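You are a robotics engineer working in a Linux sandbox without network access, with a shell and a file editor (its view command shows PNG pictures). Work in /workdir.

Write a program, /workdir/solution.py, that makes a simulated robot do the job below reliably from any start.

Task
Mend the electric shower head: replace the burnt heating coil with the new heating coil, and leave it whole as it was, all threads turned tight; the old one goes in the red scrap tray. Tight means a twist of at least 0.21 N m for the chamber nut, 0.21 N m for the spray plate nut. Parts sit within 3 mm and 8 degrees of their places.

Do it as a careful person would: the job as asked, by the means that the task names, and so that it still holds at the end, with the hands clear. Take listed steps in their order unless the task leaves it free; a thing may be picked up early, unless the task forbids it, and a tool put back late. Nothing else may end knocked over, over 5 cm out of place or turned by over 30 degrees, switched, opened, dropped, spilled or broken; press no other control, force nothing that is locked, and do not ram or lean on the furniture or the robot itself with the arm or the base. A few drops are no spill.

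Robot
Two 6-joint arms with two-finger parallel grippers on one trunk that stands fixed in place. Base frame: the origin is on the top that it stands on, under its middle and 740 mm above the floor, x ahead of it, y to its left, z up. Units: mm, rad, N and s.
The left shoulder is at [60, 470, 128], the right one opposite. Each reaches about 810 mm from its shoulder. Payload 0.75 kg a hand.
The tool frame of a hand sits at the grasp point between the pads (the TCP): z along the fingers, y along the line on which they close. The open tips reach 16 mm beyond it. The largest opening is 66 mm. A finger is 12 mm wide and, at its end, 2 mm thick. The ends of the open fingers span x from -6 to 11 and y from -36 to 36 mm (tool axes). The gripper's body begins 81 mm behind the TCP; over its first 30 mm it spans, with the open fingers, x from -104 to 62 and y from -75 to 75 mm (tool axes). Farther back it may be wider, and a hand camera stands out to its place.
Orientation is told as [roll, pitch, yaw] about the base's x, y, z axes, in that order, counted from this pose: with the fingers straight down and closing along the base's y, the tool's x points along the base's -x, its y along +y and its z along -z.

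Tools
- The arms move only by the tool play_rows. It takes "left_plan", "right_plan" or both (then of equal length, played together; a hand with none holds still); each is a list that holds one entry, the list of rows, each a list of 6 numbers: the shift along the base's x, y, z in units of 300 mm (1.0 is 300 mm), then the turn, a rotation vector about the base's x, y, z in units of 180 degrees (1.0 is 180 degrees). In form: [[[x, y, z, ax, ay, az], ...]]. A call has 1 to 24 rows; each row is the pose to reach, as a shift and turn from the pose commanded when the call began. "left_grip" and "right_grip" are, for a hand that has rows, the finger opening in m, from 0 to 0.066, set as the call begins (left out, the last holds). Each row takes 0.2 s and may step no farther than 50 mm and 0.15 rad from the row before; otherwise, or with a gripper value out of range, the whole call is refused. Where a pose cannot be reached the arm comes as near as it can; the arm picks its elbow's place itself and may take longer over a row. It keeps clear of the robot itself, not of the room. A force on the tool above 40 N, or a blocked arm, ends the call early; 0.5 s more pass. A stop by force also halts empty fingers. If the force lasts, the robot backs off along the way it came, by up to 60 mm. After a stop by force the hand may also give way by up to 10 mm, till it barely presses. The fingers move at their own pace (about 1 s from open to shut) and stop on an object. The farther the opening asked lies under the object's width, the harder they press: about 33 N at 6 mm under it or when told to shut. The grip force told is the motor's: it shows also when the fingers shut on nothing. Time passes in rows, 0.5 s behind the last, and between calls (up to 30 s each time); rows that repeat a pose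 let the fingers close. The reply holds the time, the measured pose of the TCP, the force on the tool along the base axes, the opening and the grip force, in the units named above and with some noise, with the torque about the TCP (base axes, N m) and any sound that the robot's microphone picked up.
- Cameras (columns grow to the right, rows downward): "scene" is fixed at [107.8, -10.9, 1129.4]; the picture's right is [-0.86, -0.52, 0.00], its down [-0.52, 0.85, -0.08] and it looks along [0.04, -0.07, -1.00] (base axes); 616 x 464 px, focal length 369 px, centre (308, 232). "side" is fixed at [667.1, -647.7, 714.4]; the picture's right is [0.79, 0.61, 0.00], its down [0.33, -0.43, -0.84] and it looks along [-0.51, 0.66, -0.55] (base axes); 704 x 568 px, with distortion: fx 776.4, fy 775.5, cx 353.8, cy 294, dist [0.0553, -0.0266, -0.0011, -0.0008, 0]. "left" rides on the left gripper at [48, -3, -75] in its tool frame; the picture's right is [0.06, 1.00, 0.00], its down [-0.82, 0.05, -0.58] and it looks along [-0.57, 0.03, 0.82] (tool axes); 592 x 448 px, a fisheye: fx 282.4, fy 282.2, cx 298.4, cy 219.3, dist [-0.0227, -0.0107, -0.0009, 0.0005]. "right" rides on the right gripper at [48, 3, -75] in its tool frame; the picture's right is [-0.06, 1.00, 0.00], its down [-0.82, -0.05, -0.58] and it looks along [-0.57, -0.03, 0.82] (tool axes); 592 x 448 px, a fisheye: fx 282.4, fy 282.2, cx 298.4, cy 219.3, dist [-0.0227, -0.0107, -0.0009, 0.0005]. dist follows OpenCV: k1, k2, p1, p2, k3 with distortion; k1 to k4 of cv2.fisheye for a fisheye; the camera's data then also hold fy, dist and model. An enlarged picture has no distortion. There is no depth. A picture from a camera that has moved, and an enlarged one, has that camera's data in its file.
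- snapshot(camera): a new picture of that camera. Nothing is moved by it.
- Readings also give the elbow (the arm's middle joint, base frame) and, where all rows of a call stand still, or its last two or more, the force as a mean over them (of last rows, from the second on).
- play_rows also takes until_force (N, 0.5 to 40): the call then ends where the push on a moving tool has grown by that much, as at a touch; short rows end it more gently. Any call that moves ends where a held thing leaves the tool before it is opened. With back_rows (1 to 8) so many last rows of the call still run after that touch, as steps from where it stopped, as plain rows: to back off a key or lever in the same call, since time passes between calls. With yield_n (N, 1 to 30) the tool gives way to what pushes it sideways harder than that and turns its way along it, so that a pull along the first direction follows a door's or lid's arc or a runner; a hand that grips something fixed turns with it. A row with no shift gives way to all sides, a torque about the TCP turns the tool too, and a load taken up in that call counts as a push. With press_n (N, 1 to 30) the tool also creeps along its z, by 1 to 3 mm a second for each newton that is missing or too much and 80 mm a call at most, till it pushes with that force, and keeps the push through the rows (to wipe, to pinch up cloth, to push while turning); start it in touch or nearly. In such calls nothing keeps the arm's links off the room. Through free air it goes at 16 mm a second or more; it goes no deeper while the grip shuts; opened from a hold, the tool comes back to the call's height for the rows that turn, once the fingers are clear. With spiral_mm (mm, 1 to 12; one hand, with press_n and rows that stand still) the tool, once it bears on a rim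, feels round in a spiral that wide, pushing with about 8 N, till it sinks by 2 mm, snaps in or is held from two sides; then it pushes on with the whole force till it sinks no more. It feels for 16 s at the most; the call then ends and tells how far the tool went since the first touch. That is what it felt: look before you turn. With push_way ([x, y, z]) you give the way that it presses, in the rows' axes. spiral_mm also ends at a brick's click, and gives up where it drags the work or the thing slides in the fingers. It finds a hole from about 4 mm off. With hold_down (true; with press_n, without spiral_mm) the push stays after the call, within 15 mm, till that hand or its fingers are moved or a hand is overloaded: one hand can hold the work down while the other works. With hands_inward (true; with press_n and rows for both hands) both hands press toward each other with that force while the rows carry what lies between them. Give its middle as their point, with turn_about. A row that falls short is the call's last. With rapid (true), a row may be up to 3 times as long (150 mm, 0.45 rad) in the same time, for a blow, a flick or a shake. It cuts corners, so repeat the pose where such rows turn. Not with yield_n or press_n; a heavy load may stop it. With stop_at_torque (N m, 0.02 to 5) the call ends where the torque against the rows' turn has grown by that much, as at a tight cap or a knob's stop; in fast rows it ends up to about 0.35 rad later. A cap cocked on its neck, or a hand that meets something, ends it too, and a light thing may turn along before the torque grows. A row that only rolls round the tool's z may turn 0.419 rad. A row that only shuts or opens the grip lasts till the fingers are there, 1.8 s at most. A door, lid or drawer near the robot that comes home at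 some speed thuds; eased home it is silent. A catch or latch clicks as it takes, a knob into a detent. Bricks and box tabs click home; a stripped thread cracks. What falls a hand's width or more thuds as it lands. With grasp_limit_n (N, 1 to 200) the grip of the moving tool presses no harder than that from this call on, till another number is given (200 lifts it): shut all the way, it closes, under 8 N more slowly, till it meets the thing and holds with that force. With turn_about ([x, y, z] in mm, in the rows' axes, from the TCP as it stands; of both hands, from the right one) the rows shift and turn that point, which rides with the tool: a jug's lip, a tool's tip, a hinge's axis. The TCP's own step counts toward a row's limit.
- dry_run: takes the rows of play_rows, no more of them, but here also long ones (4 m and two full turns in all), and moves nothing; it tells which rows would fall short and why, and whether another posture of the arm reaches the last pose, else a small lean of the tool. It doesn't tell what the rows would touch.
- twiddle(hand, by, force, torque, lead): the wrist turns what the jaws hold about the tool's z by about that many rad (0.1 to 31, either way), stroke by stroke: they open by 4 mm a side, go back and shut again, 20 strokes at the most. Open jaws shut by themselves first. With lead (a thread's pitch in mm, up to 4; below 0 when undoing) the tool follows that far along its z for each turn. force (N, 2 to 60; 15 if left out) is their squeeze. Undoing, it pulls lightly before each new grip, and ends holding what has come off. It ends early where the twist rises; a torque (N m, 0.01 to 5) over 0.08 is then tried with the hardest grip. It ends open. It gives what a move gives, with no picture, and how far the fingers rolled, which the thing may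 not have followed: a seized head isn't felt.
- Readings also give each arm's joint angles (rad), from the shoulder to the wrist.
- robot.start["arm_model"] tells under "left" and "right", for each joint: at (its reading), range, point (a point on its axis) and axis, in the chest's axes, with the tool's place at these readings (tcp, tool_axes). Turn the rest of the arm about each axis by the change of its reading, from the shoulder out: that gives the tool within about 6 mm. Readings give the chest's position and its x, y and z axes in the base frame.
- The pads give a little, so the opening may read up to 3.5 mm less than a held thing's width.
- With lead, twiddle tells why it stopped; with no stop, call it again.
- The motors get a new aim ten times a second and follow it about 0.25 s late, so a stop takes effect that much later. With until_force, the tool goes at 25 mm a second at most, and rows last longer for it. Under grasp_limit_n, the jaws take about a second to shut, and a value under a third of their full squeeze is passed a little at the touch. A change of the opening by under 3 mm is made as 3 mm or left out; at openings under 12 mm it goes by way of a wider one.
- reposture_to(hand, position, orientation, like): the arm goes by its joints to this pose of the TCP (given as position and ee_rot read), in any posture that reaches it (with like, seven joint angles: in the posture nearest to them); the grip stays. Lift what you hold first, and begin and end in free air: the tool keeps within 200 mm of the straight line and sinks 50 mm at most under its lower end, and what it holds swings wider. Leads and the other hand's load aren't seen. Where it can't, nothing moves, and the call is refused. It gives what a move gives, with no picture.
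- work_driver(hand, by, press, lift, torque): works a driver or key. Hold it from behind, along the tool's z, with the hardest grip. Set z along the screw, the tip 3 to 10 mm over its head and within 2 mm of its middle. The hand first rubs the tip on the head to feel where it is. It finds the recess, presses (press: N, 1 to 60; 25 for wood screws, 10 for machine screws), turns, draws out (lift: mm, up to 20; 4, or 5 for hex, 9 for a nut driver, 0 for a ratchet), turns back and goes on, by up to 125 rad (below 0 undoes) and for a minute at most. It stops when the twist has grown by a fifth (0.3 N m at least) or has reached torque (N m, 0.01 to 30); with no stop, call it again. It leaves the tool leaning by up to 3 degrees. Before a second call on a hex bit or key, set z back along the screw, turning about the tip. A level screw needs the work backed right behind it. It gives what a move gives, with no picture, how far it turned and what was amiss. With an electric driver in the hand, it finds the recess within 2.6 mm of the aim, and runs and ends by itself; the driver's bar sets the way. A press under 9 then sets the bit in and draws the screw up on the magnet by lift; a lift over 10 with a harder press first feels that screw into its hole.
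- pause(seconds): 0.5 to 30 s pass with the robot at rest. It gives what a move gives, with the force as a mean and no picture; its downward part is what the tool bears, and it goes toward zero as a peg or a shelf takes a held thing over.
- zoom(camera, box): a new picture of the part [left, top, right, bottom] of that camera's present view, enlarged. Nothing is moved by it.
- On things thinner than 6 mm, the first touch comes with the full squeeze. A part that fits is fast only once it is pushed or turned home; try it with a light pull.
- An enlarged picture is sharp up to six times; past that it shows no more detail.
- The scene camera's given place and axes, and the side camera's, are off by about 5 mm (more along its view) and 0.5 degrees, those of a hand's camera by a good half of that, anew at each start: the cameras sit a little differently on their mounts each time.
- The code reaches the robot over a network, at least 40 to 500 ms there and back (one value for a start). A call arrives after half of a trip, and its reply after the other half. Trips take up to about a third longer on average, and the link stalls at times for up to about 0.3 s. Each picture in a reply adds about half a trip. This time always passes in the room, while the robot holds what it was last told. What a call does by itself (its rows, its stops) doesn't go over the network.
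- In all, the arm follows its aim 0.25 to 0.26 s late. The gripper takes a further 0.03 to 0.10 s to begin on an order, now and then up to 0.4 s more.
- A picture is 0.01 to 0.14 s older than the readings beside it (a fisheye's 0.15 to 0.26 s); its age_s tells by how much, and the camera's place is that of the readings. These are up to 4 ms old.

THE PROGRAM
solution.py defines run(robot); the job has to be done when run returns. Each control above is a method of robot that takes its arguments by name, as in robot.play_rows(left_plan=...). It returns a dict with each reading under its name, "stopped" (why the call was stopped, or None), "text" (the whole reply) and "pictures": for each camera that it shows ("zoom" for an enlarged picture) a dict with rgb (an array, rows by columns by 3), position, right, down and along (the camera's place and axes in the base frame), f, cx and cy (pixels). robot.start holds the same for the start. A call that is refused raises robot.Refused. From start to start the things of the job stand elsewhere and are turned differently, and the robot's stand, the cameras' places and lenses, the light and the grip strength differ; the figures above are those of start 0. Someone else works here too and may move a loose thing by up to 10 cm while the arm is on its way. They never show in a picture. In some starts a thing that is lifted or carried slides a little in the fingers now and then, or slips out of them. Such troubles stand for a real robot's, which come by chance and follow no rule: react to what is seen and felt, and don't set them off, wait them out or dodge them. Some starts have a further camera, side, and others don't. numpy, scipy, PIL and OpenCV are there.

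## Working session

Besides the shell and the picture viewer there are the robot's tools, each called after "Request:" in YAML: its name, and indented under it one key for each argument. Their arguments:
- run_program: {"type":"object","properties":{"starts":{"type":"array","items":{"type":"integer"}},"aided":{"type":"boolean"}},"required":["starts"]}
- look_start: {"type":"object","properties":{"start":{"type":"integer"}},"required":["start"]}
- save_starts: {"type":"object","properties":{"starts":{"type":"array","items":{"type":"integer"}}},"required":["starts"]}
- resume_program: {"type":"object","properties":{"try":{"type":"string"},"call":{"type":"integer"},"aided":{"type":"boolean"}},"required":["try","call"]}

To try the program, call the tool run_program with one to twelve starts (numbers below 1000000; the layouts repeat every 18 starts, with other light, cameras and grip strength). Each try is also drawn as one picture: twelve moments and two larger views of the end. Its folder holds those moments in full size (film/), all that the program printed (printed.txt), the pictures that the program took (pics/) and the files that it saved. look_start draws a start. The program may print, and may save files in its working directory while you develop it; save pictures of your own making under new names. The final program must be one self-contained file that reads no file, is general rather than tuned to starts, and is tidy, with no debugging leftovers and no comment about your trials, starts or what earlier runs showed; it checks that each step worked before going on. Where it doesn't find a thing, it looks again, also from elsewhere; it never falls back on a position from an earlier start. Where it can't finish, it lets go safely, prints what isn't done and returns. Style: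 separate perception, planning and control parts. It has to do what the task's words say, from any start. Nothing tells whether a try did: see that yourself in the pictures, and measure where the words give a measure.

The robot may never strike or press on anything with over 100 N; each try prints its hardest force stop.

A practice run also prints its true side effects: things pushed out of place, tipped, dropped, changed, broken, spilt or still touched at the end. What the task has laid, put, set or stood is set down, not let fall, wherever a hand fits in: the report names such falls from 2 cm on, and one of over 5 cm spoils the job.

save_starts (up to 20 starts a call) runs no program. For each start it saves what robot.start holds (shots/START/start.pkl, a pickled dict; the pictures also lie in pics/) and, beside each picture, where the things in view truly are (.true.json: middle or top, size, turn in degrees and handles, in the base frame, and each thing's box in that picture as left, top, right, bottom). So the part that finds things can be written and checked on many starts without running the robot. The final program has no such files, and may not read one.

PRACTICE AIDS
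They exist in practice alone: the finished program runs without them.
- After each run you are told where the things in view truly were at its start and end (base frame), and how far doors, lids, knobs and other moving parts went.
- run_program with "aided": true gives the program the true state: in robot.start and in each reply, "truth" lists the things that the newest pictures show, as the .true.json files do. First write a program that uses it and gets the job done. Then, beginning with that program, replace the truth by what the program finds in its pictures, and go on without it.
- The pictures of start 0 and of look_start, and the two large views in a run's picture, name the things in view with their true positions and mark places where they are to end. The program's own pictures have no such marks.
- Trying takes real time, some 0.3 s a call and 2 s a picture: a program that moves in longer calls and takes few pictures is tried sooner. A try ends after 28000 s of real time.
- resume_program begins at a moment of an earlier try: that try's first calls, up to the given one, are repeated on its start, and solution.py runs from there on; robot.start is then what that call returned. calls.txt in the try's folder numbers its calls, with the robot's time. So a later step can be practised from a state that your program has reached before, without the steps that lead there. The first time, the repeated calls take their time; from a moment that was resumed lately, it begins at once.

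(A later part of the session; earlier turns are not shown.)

```bash
cd /workdir; cat src/20_perception*
```

```text
# =============================================================================
# Perception
# =============================================================================

# Hue range (degrees), least saturation, and range of brightness
COLOURS = {"red": (-20, 9, 0.45, 40, 255), "orange": (10, 62, 0.25, 70, 255), "brass": (20, 65, 0.3, 25, 255),
           "blue": (180, 240, 0.2, 30, 255), "brown": (-15, 45, 0.12, 8, 190), "black": (0, 360, 0.0, 0, 125)}
FIT_UNITS = np.array([1, 1, 1, 0.01, 0.01, 0.01])


def without_warm_cast(rgb):
    """A picture (0 to 1) whose greys are made neutral, if the light has tinged them orange."""
    greys = rgb[(rgb.min(-1) > 0.7 * rgb.max(-1)) & (rgb.max(-1) < 0.95) & (rgb.max(-1) > 0.2)]
    cast = np.median(greys[:, :1] / greys, 0) if len(greys) else np.ones(3)
    return np.minimum(rgb * np.maximum(cast, 1), 1).astype(np.float32)


def colour_mask(view, colour):
    first, last, saturation, dark, bright = COLOURS[colour]
    hsv = cv2.cvtColor(without_warm_cast(cv2.GaussianBlur(view.rgb, (3, 3), 0) / 255), cv2.COLOR_RGB2HSV)
    return (((hsv[..., 0] - first) % 360 <= last - first) & (hsv[..., 1] >= saturation)
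            & (hsv[..., 2] * 255 >= dark) & (hsv[..., 2] * 255 <= bright + 0.5)).astype(np.float32)


def log_image(view, blur):
    """The picture with equal steps for equal contrasts, blurred by so many pixels."""
    return np.log(cv2.GaussianBlur(view.rgb.astype(np.float32), (0, 0), max(blur, 0.5)) + 15)


def square(half, step):
    """A level table of points round the origin."""
    steps = np.arange(-int(half / step), int(half / step) + 1) * step
    return np.stack([*np.meshgrid(steps, steps), np.zeros((len(steps),) * 2)], -1)


def mean_over(image, patch):
    """The mean of an image over a patch that is laid on each of its cells."""
    return cv2.filter2D(image, -1, (patch / patch.sum()).astype(np.float32), borderType=cv2.BORDER_CONSTANT)


def circle_votes(view, points, step, radius):
    """For each of a table of points, how much of a circle about it runs along edges: up to 1."""
    flat = view.sample(log_image(view, 0.6 * step * view.scale_at(points.mean((0, 1)))), points)
    dy, dx = np.gradient(flat, axis=(0, 1))
    edge = ((dx + 1j * dy) ** 2).sum(-1) / ((dx ** 2 + dy ** 2).sum(-1) + 0.004)
    around = square(radius + 2 * step, step)
    ring = np.maximum(1.2 - np.abs(radii(around) - radius) / step, 0)
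    kernel = ring / ring.sum() * np.exp(-2j * np.arctan2(around[..., 1], around[..., 0]))
    return signal.fftconvolve(edge, kernel, "same").real


# --- parts with holes

def find_dark_dots(view, width):
    """Centres of dark dots, about so many pixels wide, on a light ground."""
    grey = cv2.cvtColor(view.rgb, cv2.COLOR_RGB2GRAY)
    size = int(max(7, 2 * width)) | 1
    ground = cv2.morphologyEx(grey, cv2.MORPH_CLOSE, np.ones((size, size), np.uint8))
    depth = 1 - grey / np.maximum(ground, 1.0)
    least = 0.14 if width < 5 else 0.45
    count, labels, stats, _ = cv2.connectedComponentsWithStats(((depth > least) & (ground > 45)).astype(np.uint8))
    kept = [i for i in range(1, count) if max(stats[i, 2:4]) < size and stats[i, 4] > 0.15 * width ** 2]
    if not kept:
        return np.empty((0, 2))
    weights = np.clip(depth - least + 0.1, 0, 0.5 if width < 5 else 0.2)
    return np.array(ndimage.center_of_mass(weights, ndimage.grey_dilation(labels, 3), kept))[:, ::-1]


def match_holes(view, holes, guess, reach):
    """A pattern of holes near a guessed pose: its part's pose, and the holes matched (points, pixels); or None."""
    model, rings, level = holes.points, np.array(holes.rings), -holes.under_top
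    enough = max(5, len(model) // 3)
    dots = find_dark_dots(view, holes.width * view.scale_at(guess.apply([0, 0, level])))
    dots = dots[radii(view.on_plane(view.rays(dots), guess, level)) < reach + 1.2 * rings[-1]]
    if len(dots) < enough:
        return None
    rays = view.rays(dots)

    def flat(pose):
        return view.on_plane(rays, pose, level)

    def ring_error(points, scale=1.0):
        return radii(points) / scale - rings[np.abs(radii(points)[..., None] / scale - rings).argmin(-1)]

    centres = square(reach, 1.5).reshape(-1, 3)
    crowd = cKDTree(flat(guess)).query_ball_point(centres, 1.15 * rings[-1], return_length=True)
    centres = centres[crowd >= min(crowd.max(), 1.5 * enough)]
    offsets = flat(guess)[None] - centres[:, None]
    score, scale = max((((1 / (1 + ring_error(offsets, scale) ** 2)).sum(1), scale)
                        for scale in np.arange(0.88, 1.13, 0.03)), key=lambda vote: vote[0].max())
    centre = guess.apply(centres[score.argmax()] + level * UP)
    pose = Pose(view.pose.p + (centre - view.pose.p) / scale - level * guess.axis, guess.R)
    for softness in (1.0, 0.3):
        pose = pose.varied(least_squares(lambda x: np.r_[ring_error(flat(pose.varied(x))), 3 * x[3:]], np.zeros(6),
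                                         loss="cauchy", f_scale=softness, x_scale=FIT_UNITS, max_nfev=25).x)
    tree, points = cKDTree(model), flat(pose)
    spin = min(np.radians(np.arange(-45, 45, 0.5)),
               key=lambda angle: np.minimum(tree.query(points @ turn(UP * angle))[0], 3).sum())
    pose = Pose(pose.p, pose.R @ turn(UP * spin))
    for tolerance in (1.2 + 0.15 * holes.width, 0.7):
        miss, index = tree.query(flat(pose))
        good = miss < tolerance
        if good.sum() < enough:
            return None
        points, pixels = model[index[good]], dots[good]
        pose = pose.varied(least_squares(lambda x: (view.project(pose.varied(x).apply(points)) - pixels).ravel(),
                                         np.zeros(6), loss="soft_l1", f_scale=0.3, x_scale=FIT_UNITS, max_nfev=25).x)
    return pose, points, pixels


# --- parts with round edges

def edge_points(view, image, pose, radius, z, window):
    """The rays to the strongest edges within a window on each side of a circle."""
    outward = circle(1, 0, int(np.clip(5 * radius, 24, 120)))
    offsets = np.linspace(-window, window, 25)
    points = pose.apply(outward[:, None] * (radius + offsets)[:, None] + UP * z)
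    slope = np.linalg.norm(np.gradient(view.sample(image, points), offsets, axis=1), axis=2)
    peaks = (slope[:, 1:-1] >= slope[:, 2:]) & (slope[:, 1:-1] > slope[:, :-2])
    strength = peaks * slope[:, 1:-1]
    best = (strength * np.exp(-(offsets[1:-1] / window) ** 2)).argmax(1)
    rows = np.arange(len(best))
    found = (strength[rows, best] > 0.1) & view.shows(view.project(points[:, 12]), 4)
    return view.rays(view.project(points[rows, best + 1][found])), len(best)


def fit_edges(view, edges, guess, spread):
    """Lay circles on a picture's edges; gives the pose and the share of the first circle that was found."""
    image, change = log_image(view, 0.2 * view.scale_at(guess.p)), np.zeros(5)
    for window in (2.0, 1.2, 0.7):
        found = [edge_points(view, image, guess.varied(change), radius, z, window) for radius, z in edges]

        def misses(x):
            return [radii(view.on_plane(rays, guess.varied(x), z)) - radius
                    for (rays, _), (radius, z) in zip(found, edges)]

        def cost(x):
            miss = np.concatenate(misses(x)) / (0.25 * window)
            return np.r_[np.sign(miss) * np.sqrt(np.log1p(miss ** 2)), x / spread]

        change = least_squares(cost, change, x_scale=FIT_UNITS[:5], max_nfev=15).x
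    return guess.varied(change), float((np.abs(misses(change)[0]) < 0.3 + 0.004 * edges[0][0]).sum() / found[0][1])


def match_edges(view, part, guess, reach, rise, tilt):
    """A part's round top near a guessed pose, or None."""
    radius = part.edges[0][0]
    step = max(0.035 * radius, 0.7 / view.scale_at(guess.p))
    grid, face = square(reach + radius + 4 * step, step), radii(square(radius, step))
    paint = colour_mask(view, part.colour) if part.colour else np.ones(view.size[::-1], np.float32)
    candidates = []
    for lift in np.linspace(-rise, rise, 2 * int(rise / 4) + 1) * (rise >= 4):
        points = guess.apply(grid + UP * lift)
        votes = circle_votes(view, points, step, radius) * (radii(grid) <= reach)
        votes *= mean_over(view.sample(paint, points), (face > 0.5 * radius) & (face < 0.9 * radius))
        candidates.append((votes.max(), Pose(points.reshape(-1, 3)[votes.argmax()], guess.R)))
    votes, pose = max(candidates, key=lambda candidate: candidate[0])
    if votes < 0.15:
        return None
    pose, share = fit_edges(view, part.edges, pose, np.array([3, 3, 3, tilt, tilt]))
    return pose if share > 0.45 else None


def find_part(view, part, guess, reach, rise=0.0, tilt=0.005):
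    """A part's pose, sought so far beside and above or below a guess, and about so much tilted from it; or None."""
    if not view.shows(view.project(guess.p), -reach * view.scale_at(guess.p)):
        return None
    if part.holes is None:
        pose = match_edges(view, part, guess, reach, rise, tilt)
    else:
        pose = (match_holes(view, part.holes, guess, reach) or [None])[0]
    if pose is None or abs(np.dot(pose.p - guess.p, guess.axis)) > rise + 8:
        return None
    return pose if angle_between(pose.axis, guess.axis) < 0.3 else None


def find_tip(view, guess):
    """The tip of the upright stud within a few mm of a guess at its height, or None."""
    step, grid, level = 0.1, square(11, 0.1), Pose(guess)
    near = square(5, step)
    outline = view.on_plane(view.rays(view.project(STUD_END + guess)), level)[:, :2]
    inside = np.zeros(near.shape[:2], np.uint8)
    cv2.fillConvexPoly(inside, cv2.convexHull(np.round(outline / step + len(near) // 2).astype(np.int32)), 1)
    outside = ndimage.distance_transform_edt(inside == 0) * step
    brass = view.sample(colour_mask(view, "brass"), grid + guess)
    score = (mean_over(brass, inside * (radii(near) < 4))
             - mean_over(brass, (outside > 0) & (outside < 1.2) & (radii(near) < 4))) * (radii(grid) < 5)
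    return guess + grid.reshape(-1, 3)[score.argmax()] if score.max() > 0.7 else None


# --- wide views

def peaks(score, points, apart, least):
    """The points at a score's local maxima, best first."""
    rows, columns = np.nonzero((score == ndimage.maximum_filter(score, apart)) & (score > least))
    order = np.argsort(-score[rows, columns])
    return list(points[rows[order], columns[order]])


def find_heads(view, middle, half):
    """Places where a white disc bears a black nut, likeliest first."""
    step = 3.0
    grid, around = square(half, step) + middle, radii(square(50, step))
    light = log_image(view, 0.5).min(-1)
    face = view.sample(light, grid + UP * (PLATE.top - PLATE.holes.under_top))
    nut = view.sample(light, grid + UP * PLATE_NUT.top)
    band = (around > 30) & (around < 47)
    white = mean_over(face, band)
    mottle = np.sqrt(np.maximum(mean_over(face ** 2, band) - white ** 2, 0))
    contrast = np.minimum(white - mean_over(nut, (around > 3) & (around < 12)), 1.0) - 2 * mottle
    rim = circle_votes(view, grid + UP * (PLATE.top - PLATE.holes.under_top), step, 53)
    return [at_height(p, 0) for p in peaks(np.minimum(contrast, 2 * rim), grid, 15, 0.2)[:3]]


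def find_pipe(views, stud):
    """The bearing of the pipe from the stud, or None."""
    bearings = np.radians(np.arange(360.0))
    along = np.stack([np.cos(bearings), np.sin(bearings), 0 * bearings], -1)[:, None]
    across, lengths = np.cross(UP, along), np.linspace(72, PIPE_END - 4, 12)[:, None]
    score = 0
    for view in views:
        light = log_image(view, 0.5).min(-1)

        def strip(offset):
            return view.sample(light, at_height(stud, PIPE_HEIGHT) + lengths * along + offset * across)

        middle = np.min([strip(offset) for offset in (-7, 0, 7)], 0)
        flanks = [strip(side * (PIPE_RADIUS + 5)) for side in (-1, 1)]
        score = score + np.clip(middle - np.max(flanks, 0), 0, 0.4).mean(1) * (np.min(flanks, (0, 2)) > 3.5)
    score = ndimage.gaussian_filter1d(score, 2.0, mode="wrap") / len(views)
    return wrap(bearings[score.argmax()]) if score.max() > 0.08 else None


def find_patches(view, colour, z, middle, half, step=2.0):
    """Patches of a colour as they would lie at height z: their smallest rectangles, and the area in that colour."""
    grid = square(half, step) + at_height(middle, z)
    mask = (view.sample(colour_mask(view, colour), grid) > 0.5).astype(np.uint8)
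    count, labels = cv2.connectedComponents(cv2.morphologyEx(mask, cv2.MORPH_CLOSE, np.ones((5, 5), np.uint8)))
    patches = []
    for label in range(1, count):
        points = grid[(labels == label) & (mask > 0)][:, :2].astype(np.float32)
        if len(points) * step ** 2 > 200:
            centre, sides, angle = cv2.minAreaRect(points)
            patches.append((at_height(centre, z), np.array(sides), np.radians(angle), len(points) * step ** 2))
    return patches


def find_tray(view, middle, half):
    """The tray's middle, with x along its longer side; or None."""
    for centre, sides, angle, area in find_patches(view, "red", TRAY_HEIGHT, middle, half):
        if 85 < sides.min() < 125 and 110 < sides.max() < 160 and area > 0.6 * sides.prod():
            return Pose(at_height(centre, 0), turn(UP * (angle + np.pi / 2 * sides.argmax())))
    return None


def find_places(view, part, middle, half):
    """Middles of the patches that have a part's colour and size, nearest first."""
    places = [centre for centre, sides, _, area in find_patches(view, part.colour, part.height / 2, middle, half)
              if 1.3 * part.radius < sides.min() and sides.max() < 2.4 * part.radius + part.height
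              and area > 0.3 * sides.prod()]
    return sorted(places, key=lambda place: radii(place - middle))


def fit_coil(views, middle):
    """The new coil's pose, standing or not, from its outline in views from two sides; or None."""
    directions = circle(1, 0, 24)[:, :2].T
    outlines = []
    for view in views:
        size = int(3 * view.scale_at(middle)) | 1
        mask = cv2.morphologyEx(colour_mask(view, "orange").astype(np.uint8), cv2.MORPH_OPEN, np.ones((3, 3)))
        count, labels, stats, centres = cv2.connectedComponentsWithStats(cv2.dilate(mask, np.ones((size, size))))
        near = np.linalg.norm(centres - view.project(middle), axis=1) < 32 * view.scale_at(middle)
        pixels = np.argwhere((near & (stats[:, 4] > 8 * size ** 2))[labels] & (mask > 0))[:, ::-1]
        if len(pixels) == 0:
            return None
        outlines.append((pixels @ directions).max(0))

    def misfit(x, start):
        points = start.varied(x).apply(COIL_FLANGES + UP * NEW_COIL.height / 2)
        return np.concatenate([((view.project(points) @ directions).max(0) - outline) / view.scale_at(middle)
                               for view, outline in zip(views, outlines)])

    fits = []
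    for axis in (UP, *circle(1, 0, 4), -UP + [0.1, 0, 0]):
        start = Pose(middle, turn_onto(UP, axis))
        fit = least_squares(misfit, np.zeros(6), args=(start,), loss="soft_l1", f_scale=0.5, x_scale=FIT_UNITS,
                            max_nfev=30)
        fits.append((float(np.abs(fit.fun).mean()), start.varied(fit.x)))
    miss, pose = min(fits, key=lambda fit: fit[0])
    return Pose(pose.p + pose.axis * NEW_COIL.height / 2, turn_onto(UP, pose.axis)) if miss < 0.8 else None


def bare_table(view, points, step):
    """Which of a table of points are seen to lie on the wide, plain grey table top."""
    image = log_image(view, 0.8)
    flat = view.sample(image, points)
    grey = flat.mean(-1)
    lines = np.abs(cv2.Laplacian(image.mean(-1), -1, ksize=3))
    plain = ((np.hypot(*np.gradient(grey, step)) < 0.02) & (view.sample(cv2.dilate(lines, None), points) < 0.15)
             & (np.ptp(flat, axis=-1) < 0.3) & (grey > 4.0) & view.shows(view.project(points)))
    labels, count = ndimage.label(ndimage.binary_opening(plain, iterations=2))
    areas = np.bincount(labels.ravel()) * step ** 2
    areas[0] = 0
    shades = np.array(ndimage.median(grey, labels, np.arange(count + 1)))
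    return ((areas > 20000) & (np.abs(shades - shades[areas.argmax()]) < 0.2))[labels]
```

```bash
cd /workdir; cat src/30_calibration* src/40_planning*
```

```text
class Calibration:
    """How an arm truly stands: joint offsets, shift of its foot, and its camera's seat on the hand."""

    SPREAD = np.r_[0.03, 0.008, 0.008, 0.05, 0.05, 0.04, [2.5] * 3, [0.006] * 3, [3.0] * 3]

    def __init__(self, kinematics, mount):
        self.kinematics, self.told_mount = kinematics, mount
        self.errors = np.zeros(15)

    @property
    def mount(self):
        return Pose(self.told_mount.p + self.errors[12:], turn(self.errors[9:12]) @ self.told_mount.R)

    def tool(self, q):
        """The tool's true pose at these readings."""
        return self.kinematics.forward(q + self.errors[:6]).shifted(self.errors[6:9])

    def joints(self, tool, seed):
        """The readings at which the tool truly has this pose, or None."""
        q = self.kinematics.inverse(tool.shifted(-self.errors[6:9]), seed + self.errors[:6])
        return None if q is None else q - self.errors[:6]

    def fit(self, sightings, plate, doubt):
        """Fit the errors to sightings (readings, view, holes, pixels) of the level spray plate, whose place is known
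        to within some doubt. Gives the plate's pose and the worst view's misfit in mm."""

        def plate_at(x):
            return upright(plate.p[:2] + x[15:17], PLATE.top, plate.yaw + x[17])

        def misfits(x):
            self.errors = x[:15]
            for q, view, points, pixels in sightings:
                local = ((self.tool(q) * self.mount).inverse() * plate_at(x)).apply(points)
                yield (view.project_local(local) - pixels).ravel() * norm(local.mean(0)) / view.focal[0]

        spread = np.r_[self.SPREAD, doubt, doubt, 0.3]
        best = least_squares(lambda x: np.concatenate([0.5 * x / spread, *misfits(x)]),
                             np.r_[self.errors, 0, 0, 0], x_scale=spread, max_nfev=20).x
        return plate_at(best), max(float(np.sqrt(np.mean(miss ** 2))) for miss in misfits(best))


# =============================================================================
# Planning: where things go, and how the hands stand to them
# =============================================================================

BENCH_MIDDLE, BENCH_HALF = np.array([150.0, 0.0, 0.0]), 420.0
POLE_RADIUS = 22.0  # the robot's camera pole, at the origin
HAND_BALLS, HAND_BALL_RADIUS = np.array([[0, -50, -96], [0, 50, -96], [-82, 0, -115], [48, 0, -75]]), 32.0
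SIGHT_HEIGHT, TRAVEL_HEIGHT = 168.0, 190.0

# Back from the stud, height, roll, pitch and sideways lean of each look that calibrates an arm
SURVEY_STANCES = ((20, 190, 0, 0, 0), (0, 170, 2.2, 0, 0), (0, 170, -2.2, 0, 0), (0, 175, 0, 0.3, 0),
                  (20, 175, 0, -0.2, 0), (0, 175, 0, 0, 0.3), (0, 175, 0, 0, -0.2))


class Bench:
    """A map of where the table top is bare."""

    STEP = 4.0

    def __init__(self):
        self.points = square(BENCH_HALF, self.STEP) + BENCH_MIDDLE
        self.bare = np.zeros(self.points.shape[:2], bool)

    def take_in(self, view):
        seen_steeply = radii(self.points - view.pose.p) < 0.65 * view.pose.p[2]
        self.bare |= bare_table(view, self.points, self.STEP) & seen_steeply

    def _at(self, layer, points):
        cells = np.moveaxis((points - self.points[0, 0])[..., 1::-1], -1, 0) / self.STEP
        return ndimage.map_coordinates(layer.astype(float), cells, order=0)

    def surrounds(self, point):
        """Whether bare table lies on all sides of a point, as it doesn't for the floor or the leaflet's pictures."""
        spokes = np.array([circle(radius, 0, 72) for radius in range(30, 161, 10)]) + point
        bare = np.nonzero(self._at(self.bare, spokes).sum(0) >= 2)[0] * 5
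        return len(bare) > 0 and np.diff(bare, append=bare[0] + 360).max() < 140

    def free_spot(self, arm, radius, near, obstacles):
        """A bare spot in easy reach, clear of the obstacles (point, radius), and with room for the hand over it."""
        room = ndimage.distance_transform_edt(np.pad(self.bare, 1))[1:-1, 1:-1] * self.STEP
        offsets = self.points - at_height(arm.shoulder, 0)
        reach = radii(offsets)
        outward = offsets / np.maximum(reach, 1)[..., None]
        free = (room > radius + 12) & (reach > 190) & (reach < 430) & (radii(self.points) > 180)
        for point, size in obstacles:
            free &= radii(self.points - point) > max(radius, 40) + max(size, 40) + 12
        cost = radii(self.points - near)
        for ahead, aside in ((110, 0), (0, 80), (0, -80), (0, 140), (0, -140)):
            under_hand = self.points + ahead * outward + aside * np.cross(UP, outward)
            cost += np.maximum(30 - self._at(room, under_hand), 0)
        require(free.any(), "there is no free spot on the table")
        return self.points[free][cost[free].argmin()]


def pole_gap(tool):
    return radii(tool.apply(HAND_BALLS)).min() - POLE_RADIUS - HAND_BALL_RADIUS


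def passing_height(part):
    """The TCP's height at which a held part passes over the stud."""
    return STUD_TIP + part.height + part.hold + 14


def viewpoint(arm, point, z):
    """The hand upright at a height, as near over a point as the pole and the arm's length let it."""
    point = heading(bearing(point)) * max(radii(point), 150)
    reach = np.clip(radii(point - arm.shoulder), 150, np.sqrt(588 ** 2 - (z + 72) ** 2))
    return arm.over(arm.shoulder + reach * heading(arm.facing(point)), z)


def survey_stance(arm, stud, back, z, pitch, lean):
    outward = heading(arm.facing(stud))
    place = viewpoint(arm, stud - back * outward, max(z, 220)).p
    away_from_pole = -np.sign(arm.shoulder[1])
    return Pose(at_height(place, z), turn(outward * lean * away_from_pole) @ arm.over(place, z, pitch=pitch).R)


def work_site(home, holder):
    """Where the head (stud and pipe) is to stand: between the arms, with its pipe toward the one that holds it."""
    stud = np.array([np.clip(home.p[0], 160, 195), -10 * np.sign(holder.shoulder[1]), 0])
    return upright(stud, 0, holder.facing(stud) + np.pi)


def holder_lane(site):
    """The ground (point, radius) that the holding hand needs, from the head to its wrist."""
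    return [(site.p, 95), *((site.apply([along, across, 0]), 45) for along in (115, 165) for across in (-35, 35))]


def pipe_grip(arm, head):
    return arm.over(head.apply([96, 0, 0]), PIPE_HEIGHT + 6, pitch=np.radians(60))


def stud_grip(arm, head):
    return arm.over(head.p - 6 * heading(arm.facing(head.p)), STUD_TIP - 11, pitch=np.radians(82))


def plan_arc(shoulder, start, goal):
    """Poses from start to goal that swing about the shoulder at the shorter reach of the two."""
    inner = min((start, goal), key=lambda pose: radii(pose.p - shoulder))
    first, last, own = (bearing(pose.p - shoulder) for pose in (start, goal, inner))
    if abs(last - first) < 0.15:
        return [goal]
    swings = [Pose(shoulder, turn(UP * (facing - own))) * Pose(-shoulder)
              for facing in np.linspace(first, last, 2 + int(abs(last - first) / 0.25))]
    arc = [swing * inner for swing in swings]
    return arc if inner is goal else [*arc[1:], goal]


def plan_carry(arm, start, goal, z):
    """Tool poses that take the head by its middle round the pole, and turn it on the way."""
    twist, sweep = wrap(goal.yaw - start.yaw), wrap(bearing(goal.p) - bearing(start.p))
    even_roll = (arm.facing(goal.p) - arm.facing(start.p) - twist) / 2

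    def way(roll):
        return [Pose(at_height(heading(bearing(start.p) + share * sweep)
                               * ((1 - share) * radii(start.p) + share * radii(goal.p)), z),
                     turn(UP * twist * share) @ arm.over(start.p, z, roll).R) for share in np.linspace(0, 1, 7)]

    return max((way(even_roll + extra) for extra in (0, 0.4, -0.4, 0.8, -0.8)),
               key=lambda poses: min(25, *map(pole_gap, poses)))


def way_to(grip, distance=32):
    """The last stretch to a tool pose, along the fingers."""
    return grip.shifted(-distance * grip.axis), grip


def plan_grips(arm, part, place):
    """Tool poses that hold a part by its top, the handiest first."""
    for roll in (0, 0.8, -0.8, 1.6, -1.6):
        yield Pose(place.apply(UP * part.hold), turn_onto(UP, place.axis) @ arm.over(place.p, 0, roll).R)


def plan_coil_turns(arm, coil, spot):
    """Grips on the new coil, each with the tool's axes that leave it upright at a spot, or a stage nearer to that.
    A lying coil is first laid across the arm; from there the hand can tip it up by leaning over sideways."""
    if coil.tilt < 0.8:
        yield from ((grip, arm.over(spot, 0).R) for grip in plan_grips(arm, NEW_COIL, coil))
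        return
    middle = coil.apply([0, 0, -0.42 * NEW_COIL.height]) + 3 * UP
    outward = heading(arm.facing(middle))
    lengthwise = unit(at_height(coil.axis, 0)) if coil.tilt < 2.7 else np.cross(UP, outward)
    hinge = np.cross(lengthwise, UP)
    if abs(hinge @ outward) > 0.93 and (radii(middle - spot) < 40 or coil.tilt >= 2.7):
        across = tool_axes(bearing(-lengthwise))
        yield Pose(middle, turn(-0.78 * hinge) @ across), turn(0.64 * hinge) @ across
    roll = wrap(bearing(lengthwise) - bearing(outward), np.pi)
    for lean in (0, 0.3, -0.3, 0.55, -0.55):
        leaning = Pose(np.zeros(3), turn([0, lean, 0]))
        yield arm.over(middle, middle[2], roll) * leaning, (arm.over(spot, 0, np.copysign(np.pi / 2, roll)) * leaning).R


def plan_coil_moves(arm, coil, spot):
    """Pairs of tool poses at which to take the new coil and to set it down, the handiest first."""
    for grip, axes in plan_coil_turns(arm, coil, spot):
        lowest = (Pose(np.zeros(3), axes) * grip.inverse() * coil).apply(COIL_FLANGES)[:, 2].min()
        yield grip, Pose(at_height(spot, -lowest), axes)
```

```bash
cd /workdir; cat src/50_arm*
```

```text
# =============================================================================
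# Control: one arm
# =============================================================================

OPEN, FULL_SQUEEZE = 66.0, 200.0
LATTICE = np.mgrid[-1:1:13j, -1:1:13j, -1:1:13j].reshape(3, -1).T


class Arm:
    """Moves a hand to true poses, allowing for the calibration and for the joints' friction."""

    # Reading less aim of each joint after it has moved forward, and backward; refined as the arm works.
    SLACK = np.array([[-2, 4, 4, -2, -6, -2], [2, 21, 18, 2, 1, 2]]) / 1000
    SLACK_DRIFT = np.array([18, 25, 20, 10, 12, 12]) / 1000
    STIFFNESS = np.array([43, 175, 175, 10, 37, 9]) * 1e3  # N mm / rad
    REST = 4  # rows that the joints need to creep to their place

    def __init__(self, robot, side):
        start = robot.start
        self.robot, self.side = robot, side
        self.kinematics = Kinematics(start["arm_model"][side], np.array(start["chest position"]))
        self.shoulder = self.kinematics.points[1]
        self.lens = View(start["pictures"][side])
        self.calibration = Calibration(self.kinematics, self.kinematics.home.inverse() * self.lens.pose)
        self.slack, self.heard = self.SLACK.copy(), ""
        self.load = self.grasp = None  # the part in the hand, and its pose in the tool's frame
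        self.other = None
        self._read(start)
        self.aim, self.aim_exact = self.q - self.slack.mean(0), False

    def _ask(self, control, **arguments):
        try:
            return getattr(self.robot, control)(**arguments)
        except self.robot.Refused as refusal:
            raise Trouble(f"the robot refuses: {refusal}") from refusal

    def _read(self, reply):
        roll, pitch, yaw = reply[self.side + "_ee_rot"]
        told = Pose(reply[self.side + "_position"],
                    turn([0, 0, yaw]) @ turn([0, pitch, 0]) @ turn([roll, 0, 0]) @ FINGERS_DOWN)
        self.q = self._joints_at(told, self.kinematics.angles(reply[self.side + "_joint angles"]))
        self.width = reply[self.side + "_width"]
        self.twist = float(np.dot(reply[self.side + "_ft_torque"], told.axis))
        self.stopped = reply.get("stopped") or ("out of reach" if "out of reach" in reply.get("text", "") else "")
        self.heard += str(reply.get("heard", ""))

    def _joints_at(self, told, seed):
        q = self.kinematics.inverse(told, seed)
        return q if q is not None and np.abs(q - seed).max() < 0.08 else seed

    # --- poses

    @property
    def pose(self):
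        return self.calibration.tool(self.q)

    @property
    def pitch(self):
        return angle_between(self.pose.axis, -UP)

    def facing(self, point):
        """The yaw at which the hand faces away from its shoulder."""
        return bearing(point - self.shoulder)

    def over(self, point, z, roll=0.0, pitch=0.0):
        """The hand over a point, facing away from its shoulder, then rolled anticlockwise from above."""
        return Pose(at_height(point, z), tool_axes(self.facing(point), pitch, -roll))

    def plumb(self, point):
        """The hand at a point, fingers straight down, and rolled as it is now."""
        return Pose(point, turn_onto(self.pose.axis, -UP) @ self.pose.R)

    def posture(self, goal, wrist):
        """Joint readings for a pose, with the wrist bent down (1) or up (-1)."""
        q = self.calibration.joints(goal, np.array([self.facing(goal.p), -0.2, 2.0, 0, 0.9 * wrist, 0]))
        require(self.kinematics.allows(q) and abs(q[3]) < 1.5, f"the {self.side} hand can't reach {goal.p.round()}")
        return q

    # --- pictures

    def look(self, box=None):
        """A picture of the hand's camera, or of a part of it enlarged, with the camera's true pose."""
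        if box is None:
            view = View(self._ask("snapshot", camera=self.side)["pictures"][self.side])
        else:
            view = View(self._ask("zoom", camera=self.side, box=box)["pictures"]["zoom"])
        self.q = self._joints_at(view.pose * self.calibration.told_mount.inverse(), self.q)
        view.pose = self.pose * self.calibration.mount
        return view

    def look_at(self, centre, radius):
        """An enlarged picture of a ball."""
        self.lens.pose = self.pose * self.calibration.mount
        return self.look(self.lens.box_round(centre, radius))

    def sight(self, part, guess, reach, rise=0.0, tilt=0.005):
        return find_part(self.look_at(guess.p, part.radius + reach + 8), part, guess, reach, rise, tilt)

    # --- rows

    def _in_rows(self, aims):
        """The aims, with more between them where a step is too long for one row."""
        rows = []
        for before, after in zip([self.aim, *aims], aims):
            here, there = self.kinematics.forward(before), self.kinematics.forward(after)
            longest_turn = 0.41 if np.array_equal(before[:5], after[:5]) else 0.14
            count = max(norm(there.p - here.p) / 45, norm(turn_vector(there.R @ here.R.T)) / longest_turn, 1)
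            rows += list(np.linspace(before, after, int(np.ceil(count)) + 1)[1:])
        return rows

    def _as_plan(self, aims):
        origin = self.kinematics.forward(self.aim)
        rows = [np.r_[(pose.p - origin.p) / 300, turn_vector(pose.R @ origin.R.T) / np.pi].tolist()
                for pose in map(self.kinematics.forward, aims)]
        return {self.side + "_plan": [rows]}

    def can_reach(self, *way):
        """Whether the hand can go through these poses, and a little round the last, without meeting the robot."""
        aims = [self.q]
        for pose in (*way, *map(way[-1].shifted, circle(7, -3, 6))):
            aims.append(self.calibration.joints(pose, aims[-1]))
            if not self.kinematics.allows(aims[-1]):
                return False
        return "fall short" not in self._ask("dry_run", **self._as_plan(aims[1:]))["text"]

    def play(self, aims, grip=None, **options):
        """Play joint aims as rows; tells whether all of them ran."""
        aims = self._in_rows(aims)
        if grip is not None:
            options[self.side + "_grip"] = float(np.clip(grip, 0, OPEN)) / 1000
        for first in range(0, len(aims), 24):
            batch = aims[first:first + 24]
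            self._read(self._ask("play_rows", **self._as_plan(batch), **options))
            if self.stopped:
                self.aim, self.aim_exact = self.q, False
                return False
            self.aim = batch[-1]
        return True

    def restate_aim(self):
        """Give the aim as a pose of its own: rows count from the last command, which a stop leaves unknown."""
        pose = self.kinematics.forward(self.aim)
        R = pose.R @ FINGERS_DOWN
        angles = np.array([np.arctan2(R[2, 1], R[2, 2]), -np.arcsin(R[2, 0]), np.arctan2(R[1, 0], R[0, 0])])
        self.aim_exact = True
        with suppress(Trouble):
            self._read(self._ask("reposture_to", hand=self.side, position=pose.p.tolist(), orientation=angles.tolist(),
                                 like=np.insert(self.aim * self.kinematics.signs, 2, 0).tolist()))

    def _learn_slack(self, ways, origin):
        """Take in how far the joints trail after they were driven forward (1), backward (-1) or not (0).
        What is known of the other way holds only near the same posture."""
        trail, (low, high) = self.q - self.aim, self.slack
        near = np.abs(self.q - origin)[:3].max() < 0.12
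        least, most = np.outer((0.6, 2.2) if near else (1, 1), self.SLACK[1] - self.SLACK[0])
        low = np.where(ways > 0, trail, np.clip(low, trail - most, trail - least * (ways < 0)))
        high = np.where(ways < 0, trail, np.clip(high, trail + least * (ways > 0), trail + most))
        self.slack = np.clip([low, high], self.SLACK - self.SLACK_DRIFT, self.SLACK + self.SLACK_DRIFT)

    # --- moves

    def _follow(self, path, grip=None, rest=False, touching=False):
        """Run along joint readings, each joint's aim leading it by its slack."""
        trail, aims = path[0] - self.aim, []
        for before, after in zip(path, path[1:]):
            trail = np.clip(trail - 6 * (after - before), *self.slack)
            aims.append(after - trail)
        done = self.play(aims + aims[-1:] * (self.REST * rest), grip)
        require(done or touching, f"the {self.side} hand was stopped: {self.stopped}")
        if rest and not touching:
            ways = (trail <= self.slack[0]) * 1 - (trail >= self.slack[1])
            self._learn_slack(np.where(np.abs(path[-1] - path[max(-4, -len(path))]) > 0.006, ways, 0), path[0])

    def move(self, *poses, pace=25.0, **options):
        """Go along straight lines through the poses, pace mm a row."""
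        origin, path = self.pose, [self.q]
        for goal in poses:
            swing = norm(turn_vector(goal.R @ origin.R.T))
            count = int(np.ceil(max(norm(goal.p - origin.p) / pace, swing / min(0.11, pace / 80), 1)))
            for k in range(1, count + 1):
                q = self.calibration.joints(origin.towards(goal, k / count), path[-1])
                require(self.kinematics.allows(q, -0.04) and np.abs(q - path[-1]).max() < 0.6,
                        f"the {self.side} hand can't reach {goal.p.round()}")
                path.append(q)
            origin = goal
        self._follow(path, **options)

    def swing(self, q):
        """Go by the joints to these readings."""
        here, there = self.pose, self.calibration.tool(q)
        count = max(norm(there.p - here.p) / 28, norm(turn_vector(there.R @ here.R.T)) / 0.1,
                    np.abs(q - self.q)[:5].max() / 0.11, 1)
        self._follow(list(np.linspace(self.q, q, int(np.ceil(count)) + 1)))

    def roll(self, to, step=0.4, wait=0, hold=0, **options):
        """Turn the last joint alone to an aim, with so many still rows before and after."""
        count = max(1, int(np.ceil(abs(to - self.aim[5]) / step)))
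        angles = [*[self.aim[5]] * wait, *np.linspace(self.aim[5], to, count + 1)[1:], *[to] * hold]
        return self.play([np.r_[self.aim[:5], angle] for angle in angles], **options)

    def nudge(self, goal, point=np.zeros(3), height_weight=0.5, touching=False):
        """A small, exact step of a point of the tool. The aim is only shifted: the arm takes turns inexactly."""
        pose, jacobian = self.kinematics.jacobian(self.q + self.calibration.errors[:6])
        levers = jacobian[:3] + np.cross(jacobian[3:].T, pose.R @ point).T
        per_shift = np.linalg.inv(jacobian)[:, :3]
        miss = goal.apply(point) - self.pose.apply(point)
        lean = turn_vector(turn_onto(pose.axis, goal.axis))
        across_tool = np.eye(3) - np.outer(pose.axis, pose.axis)
        shift = miss
        for spread in (9.0, 3.0, 1.0, 0.3):
            shifts = shift + spread * LATTICE
            aims = self.aim + shifts @ per_shift.T
            steps = np.clip(self.q, aims + self.slack[0], aims + self.slack[1]) - self.q
            cost = ((((steps @ levers.T - miss) * [1, 1, height_weight]) ** 2).sum(1)
                    + (((steps @ jacobian[3:].T @ across_tool - lean) * 20) ** 2).sum(1) + 1e-3 * (shifts ** 2).sum(1))
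            shift = shifts[cost.argmin()]
        aim = self._joints_at(self.kinematics.forward(self.aim).shifted(shift), self.aim + per_shift @ shift)
        before = self.q
        require(self.play([aim] * (1 + self.REST)), f"the {self.side} hand was stopped: {self.stopped}")
        if not touching:
            self._learn_slack(np.where(np.abs(self.q - before) > 0.002, np.sign(self.q - before), 0), before)

    def settle(self, goal, across=0.8, height=1.3, tries=5, point=np.zeros(3)):
        """Correct the pose until a point of the tool is where the goal has it, or nearly."""
        for _ in range(tries):
            miss = goal.apply(point) - self.pose.apply(point)
            if norm(miss) > 8 or angle_between(self.pose.axis, goal.axis) > 0.025:
                self.move(goal, pace=8, rest=True)
            elif radii(miss) > across or abs(miss[2]) > height:
                self.nudge(goal, point, across / height)
            else:
                break

    def reach(self, *way, **tolerances):
        """Go the last short way to a pose, exactly."""
        self.move(*way, pace=8, rest=True)
        self.settle(way[-1], **tolerances)
        require(norm(way[-1].p - self.pose.p) < 5, f"something is in the {self.side} hand's way")

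    def rise(self, z, pace=12):
        if self.pose.p[2] < z - 4:
            self.move(Pose(at_height(self.pose.p, z), self.pose.R), pace=pace)

    def travel(self, goal, top=TRAVEL_HEIGHT):
        """Go up to a height, across, and down to the goal. An empty hand opens on the way."""
        turned = norm(turn_vector(goal.R @ self.pose.R.T)) > 0.1
        if norm(goal.p - self.pose.p) < 4 and not turned and self.aim_exact:
            return
        if radii(goal.p - self.pose.p) < 25 and not turned:
            top = goal.p[2]
        self.rise(top)
        if not self.aim_exact:
            self.restate_aim()
        if abs(self.aim[5]) > 1.7:
            self.roll(0)
        above = Pose(at_height(goal.p, max(top, goal.p[2])), goal.R)
        descends = above.p[2] > goal.p[2] + 1
        self.move(*plan_arc(self.shoulder, self.pose, above), pace=30, rest=not descends,
                  grip=None if self.load else OPEN)
        if descends:
            self.move(goal, pace=12, rest=True)

    def _folded(self, facing):
        return self.over(self.shoulder + 240 * heading(facing), 320)

    def retire(self, facing):
        """Draw the arm back and up, out of the way, to face one way."""
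        if self.q[4] < 0.15:
            present = self.facing(self.pose.p)
            self.swing(self.posture(self.over(self.pose.p - 20 * heading(present), self.pose.p[2] + 72,
                                              pitch=self.pitch), -1))
            self.swing(self.posture(self._folded(present), 1))
        self.travel(self._folded(facing))

    def make_room(self):
        """Have the other arm let go and draw back."""
        self.other.let_go()
        self.other.retire(0)

    def reach_from_side(self, goal):
        """Go to a pose with the fingers raised well forward, which takes the wrist over to its other side."""
        facing = self.facing(goal.p)
        self.retire(facing)
        self.swing(self.posture(goal.shifted(72 * UP - 20 * heading(facing)), -1))
        self.move(goal.shifted(28 * UP), pace=12, rest=True)
        self.reach(goal, across=1.5, height=2, tries=3)

    def bear_down(self, force, start=None):
        """Press straight down (pull up, if negative) with about this force, from these readings."""
        q = self.q if start is None else start
        aim = q - self.slack.mean(0) - self.kinematics.jacobian(q)[1][2] * force / self.STIFFNESS
        aim[[0, 3, 5]] = self.aim[[0, 3, 5]]
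        count = 2 + int(norm(self.kinematics.forward(aim).p - self.kinematics.forward(self.aim).p) / 10)
        return self.play([*np.linspace(self.aim, aim, count + 1)[1:], aim])

    def lower(self, z):
        """Go straight down to a height, or until something is in the way."""
        start = self.pose
        for height in np.linspace(start.p[2], z, 2 + int(max(start.p[2] - z, 0) / 8))[1:]:
            self.move(Pose(at_height(start.p, height), start.R), pace=4, touching=True)
            if self.stopped or self.pose.p[2] > height + 8:
                break

    # --- fingers

    def grip(self, opening, **options):
        """Set the fingers' opening with the hand at rest."""
        self.play([self.aim], opening, **options)
        for _ in range(4):
            before = self.width
            if abs(before - opening) < 1.5:
                break
            self.play([self.aim] * 2)
            if abs(self.width - before) < 0.3:
                break

    def holds(self, width):
        return abs(self.width - width) < min(5.5, width / 2)

    def clasp(self, width, squeeze=FULL_SQUEEZE):
        self.grip(0, grasp_limit_n=float(squeeze))
        require(self.holds(width), f"the {self.side} hand has missed its grip")

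    def take(self, part, place, way=None):
        """Grip a part that has this pose: from straight above, unless a way for the tool is given."""
        if way is None:
            ways = map(way_to, plan_grips(self, part, upright(place.p, place.p[2])))
            way = next((way for way in ways if self.can_reach(*way)), None)
            require(way, f"the {self.side} hand can't get at the {part.name}")
        self.reach(*way)
        self.clasp(part.width, part.squeeze)
        self.load, self.grasp = part, self.pose.inverse() * place

    def check_load(self):
        require(self.holds(self.load.width), f"the {self.load.name} has slipped out")

    def let_go(self):
        self.load = None
        if self.width < OPEN - 2:
            self.grip(OPEN)
```

```bash
cd /workdir; cat src/60_lookout*
```

```text
# =============================================================================
# Control: looking for things, and keeping track of them
# =============================================================================

class Lookout:
    """Takes the cameras to where they show a thing, and notes what they have shown."""

    def __init__(self, robot, arms):
        self.robot, self.arms = robot, arms
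        self.bench = Bench()
        self.head = None  # at the stud's foot, with x along the pipe
        self.tray = None
        self.places = {}  # the pose of each part that is not on the stud

    def nearest_arm(self, point):
        return min(self.arms, key=lambda arm: radii(point - arm.shoulder))

    def obstacles(self, but):
        return [(self.tray.p, 85), *((place.p, part.radius) for part, place in self.places.items() if part is not but)]

    # --- from afar

    def scene_view(self):
        for arm in self.arms:
            arm.retire(0)
        view = View(self.robot.snapshot(camera="scene")["pictures"]["scene"])
        self.bench = Bench()
        self.bench.take_in(view)
        return view

    def hand_views(self, arm):
        for share in (0.45, 0.75, 1.05):
            arm.retire(share * arm.facing(BENCH_MIDDLE))
            view = arm.look()
            self.bench.take_in(view)
            yield view
        arm.retire(0)

    def wide_views(self):
        """Views of the whole table, one after another for as long as more are wanted."""
        yield self.scene_view()
        for arm in self.arms:
            yield from self.hand_views(arm)

    def views_round(self, arm, point):
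        """Views of a place from both sides, past what the hand holds, and then wide ones."""
        aside = np.cross(UP, heading(arm.facing(point)))
        for side in sorted((aside, -aside), key=lambda way: radii(point + way - arm.pose.p)):
            arm.travel(viewpoint(arm, point + 140 * side, 200))
            yield arm.look()
        yield from self.wide_views()

    def seek_tray(self, views):
        for view in views:
            tray = find_tray(view, BENCH_MIDDLE, BENCH_HALF)
            if tray:
                self.tray = tray
                return
        raise Trouble("the scrap tray isn't to be seen")

    def in_tray(self, part):
        return part in self.places and all(np.abs(self.tray.inverse().apply(self.places[part].p)[:2]) < [52, 37])

    # --- the head

    def calibrate(self, arm, doubt):
        """Look at the spray plate from several stances, and fit the arm's errors; tells whether they fit."""
        arm.calibration.errors = np.zeros(15)
        anchor = plate = upright(self.head.p, PLATE.top)
        sightings, misfit = [], np.inf
        for back, z, roll, pitch, lean in SURVEY_STANCES:
            arm.travel(survey_stance(arm, plate.p, back, z, pitch, lean), top=0)
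            if roll:
                arm.roll(roll, hold=2)
            view = arm.look()
            found = match_holes(view, PLATE.holes, plate, 25 if sightings else 50)
            if found:
                anchor = anchor if sightings else upright(anchor.p, PLATE.top, found[0].yaw)
                sightings.append((arm.q, view, *found[1:]))
                plate, misfit = arm.calibration.fit(sightings, anchor, doubt)
            elif not sightings:
                break
        if len(sightings) < 5 or misfit > 0.7:
            arm.calibration.errors = np.zeros(15)
            return False
        self.head = upright(plate.p, 0, self.head.yaw)
        return True

    def seek_head(self):
        """Find the head on the table; gives the arm that is nearest to it, calibrated."""
        for view in self.wide_views():
            for place in filter(self.bench.surrounds, find_heads(view, BENCH_MIDDLE, BENCH_HALF - 40)):
                self.head = upright(place, 0, find_pipe([view], place) or 0.0)
                arm = self.nearest_arm(place)
                if self.calibrate(arm, doubt=10):
                    return arm
                arm.retire(0)
        raise Trouble("the shower head isn't to be seen")

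    def _note_head(self, view, reach):
        """Find the widest part of the head that lies open to view."""
        for part in (PLATE, BOWL, BODY):
            found = find_part(view, part, upright(self.head.p, part.top), reach)
            if found:
                self.head = upright(view.levelled(found.p, part.top), 0, self.head.yaw)
                return True
        return False

    def sight_head(self, arm):
        """Note where the head stands and which way its pipe points."""
        for reach, spin in ((25, 0), (130, 0), (130, 2.1), (130, -2.1)):
            beside = self.head.p + 45 * heading(self.head.yaw + spin) + 10 * heading(arm.facing(self.head.p))
            arm.travel(viewpoint(arm, beside, 210))
            if self._note_head(arm.look_at(at_height(self.head.p, 80), reach + 70), reach):
                pipe = find_pipe([arm.look()], self.head.p)
                if pipe is not None:
                    self.head = upright(self.head.p, 0, pipe)
                    return
        raise Trouble("the shower head isn't to be seen")

    def sight_stud(self, arm):
        """Note from close by where the stud is; gives the view."""
        for _ in range(2):
            arm.travel(arm.over(self.head.p, SIGHT_HEIGHT))
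            view = arm.look_at(at_height(self.head.p, 90), 68)
            if self._note_head(view, 12):
                tip = find_tip(view, at_height(self.head.p, STUD_TIP))
                self.head = self.head if tip is None else upright(tip, 0, self.head.yaw)
                return view
            self.sight_head(arm)
        raise Trouble("the stud isn't to be seen")

    # --- the parts

    def hover(self, arm, point, z):
        """Bring a hand over a place on the table: at this height, or higher if the head is near."""
        arm.travel(viewpoint(arm, point, SIGHT_HEIGHT if radii(point - self.head.p) < 120 else z))

    def sight_on_stud(self, arm, part):
        """The pose of a part at or near its seat, or None."""
        view = self.sight_stud(arm)
        guess = upright(self.head.p, part.top + 2)
        found = find_part(view, part, guess, 6, 4)
        for roll in (1.2, -1.2):
            if not found:
                arm.roll(roll, hold=2)
                found = arm.sight(part, guess, 6, 4)
        if found:
            self.places.pop(part, None)
        return found

    def _guesses(self, arm, part):
        """Where a part may stand on the table: where it was left, or wherever wider looks show the like of it."""
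        if part in self.places:
            yield self.places[part]
        middle = self.places.get(part, self.head).p
        for offset in (np.zeros(3), *circle(150, 0, 4)):
            arm.travel(viewpoint(arm, middle + offset, 200))
            found = arm.sight(part, upright(middle + offset, part.height), 130, 4)
            if found and all(radii(found.p - point) > 25 for point, _ in self.obstacles(part)[1:]):
                yield found

    def sight_on_table(self, arm, part):
        """The pose of a part that stands upright off the head, or None."""
        for guess in self._guesses(arm, part):
            self.hover(arm, guess.p, max(85, guess.p[2] + part.hold + 45))
            found = arm.sight(part, upright(guess.p, guess.p[2]), 18, 4)
            if found and radii(found.p - self.head.p) > 20:
                self.places[part] = found
                return found
        return None

    def locate(self, arm, part):
        """The pose of a part, on the stud or off it; it is sought first where it was left."""
        searches = [self.sight_on_stud, self.sight_on_table]
        for search in reversed(searches) if part in self.places else searches:
            found = search(arm, part)
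            if found:
                return found
        raise Trouble(f"the {part.name} isn't to be seen")

    def _new_coil_guesses(self):
        if NEW_COIL in self.places:
            yield self.places[NEW_COIL].apply([0, 0, -NEW_COIL.height / 2])
        seen_before = []
        for view in self.wide_views():
            places = find_places(view, NEW_COIL, BENCH_MIDDLE, BENCH_HALF)
            for place in places:
                in_reach = 120 < radii(place - self.nearest_arm(place).shoulder) < 500
                on_table = self.bench.surrounds(place) or any(radii(place - other) < 20 for other in seen_before)
                if in_reach and on_table and radii(place - self.head.p) > 70:
                    yield place
            seen_before += places

    def examine_new_coil(self):
        """Find the new coil on the table, standing or not; gives the arm that is over it."""
        for place in self._new_coil_guesses():
            arm = self.nearest_arm(place)
            arm.make_room()
            self.hover(arm, place, 120)
            views = []
            for roll in (0.9, -0.9):
                arm.roll(roll, hold=2)
                views.append(arm.look_at(place, 60))
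            arm.roll(0)
            coil = fit_coil(views, place)
            if coil:
                self.places[NEW_COIL] = coil
                return arm
            arm.retire(0)
        raise Trouble("the new coil isn't to be seen")
```

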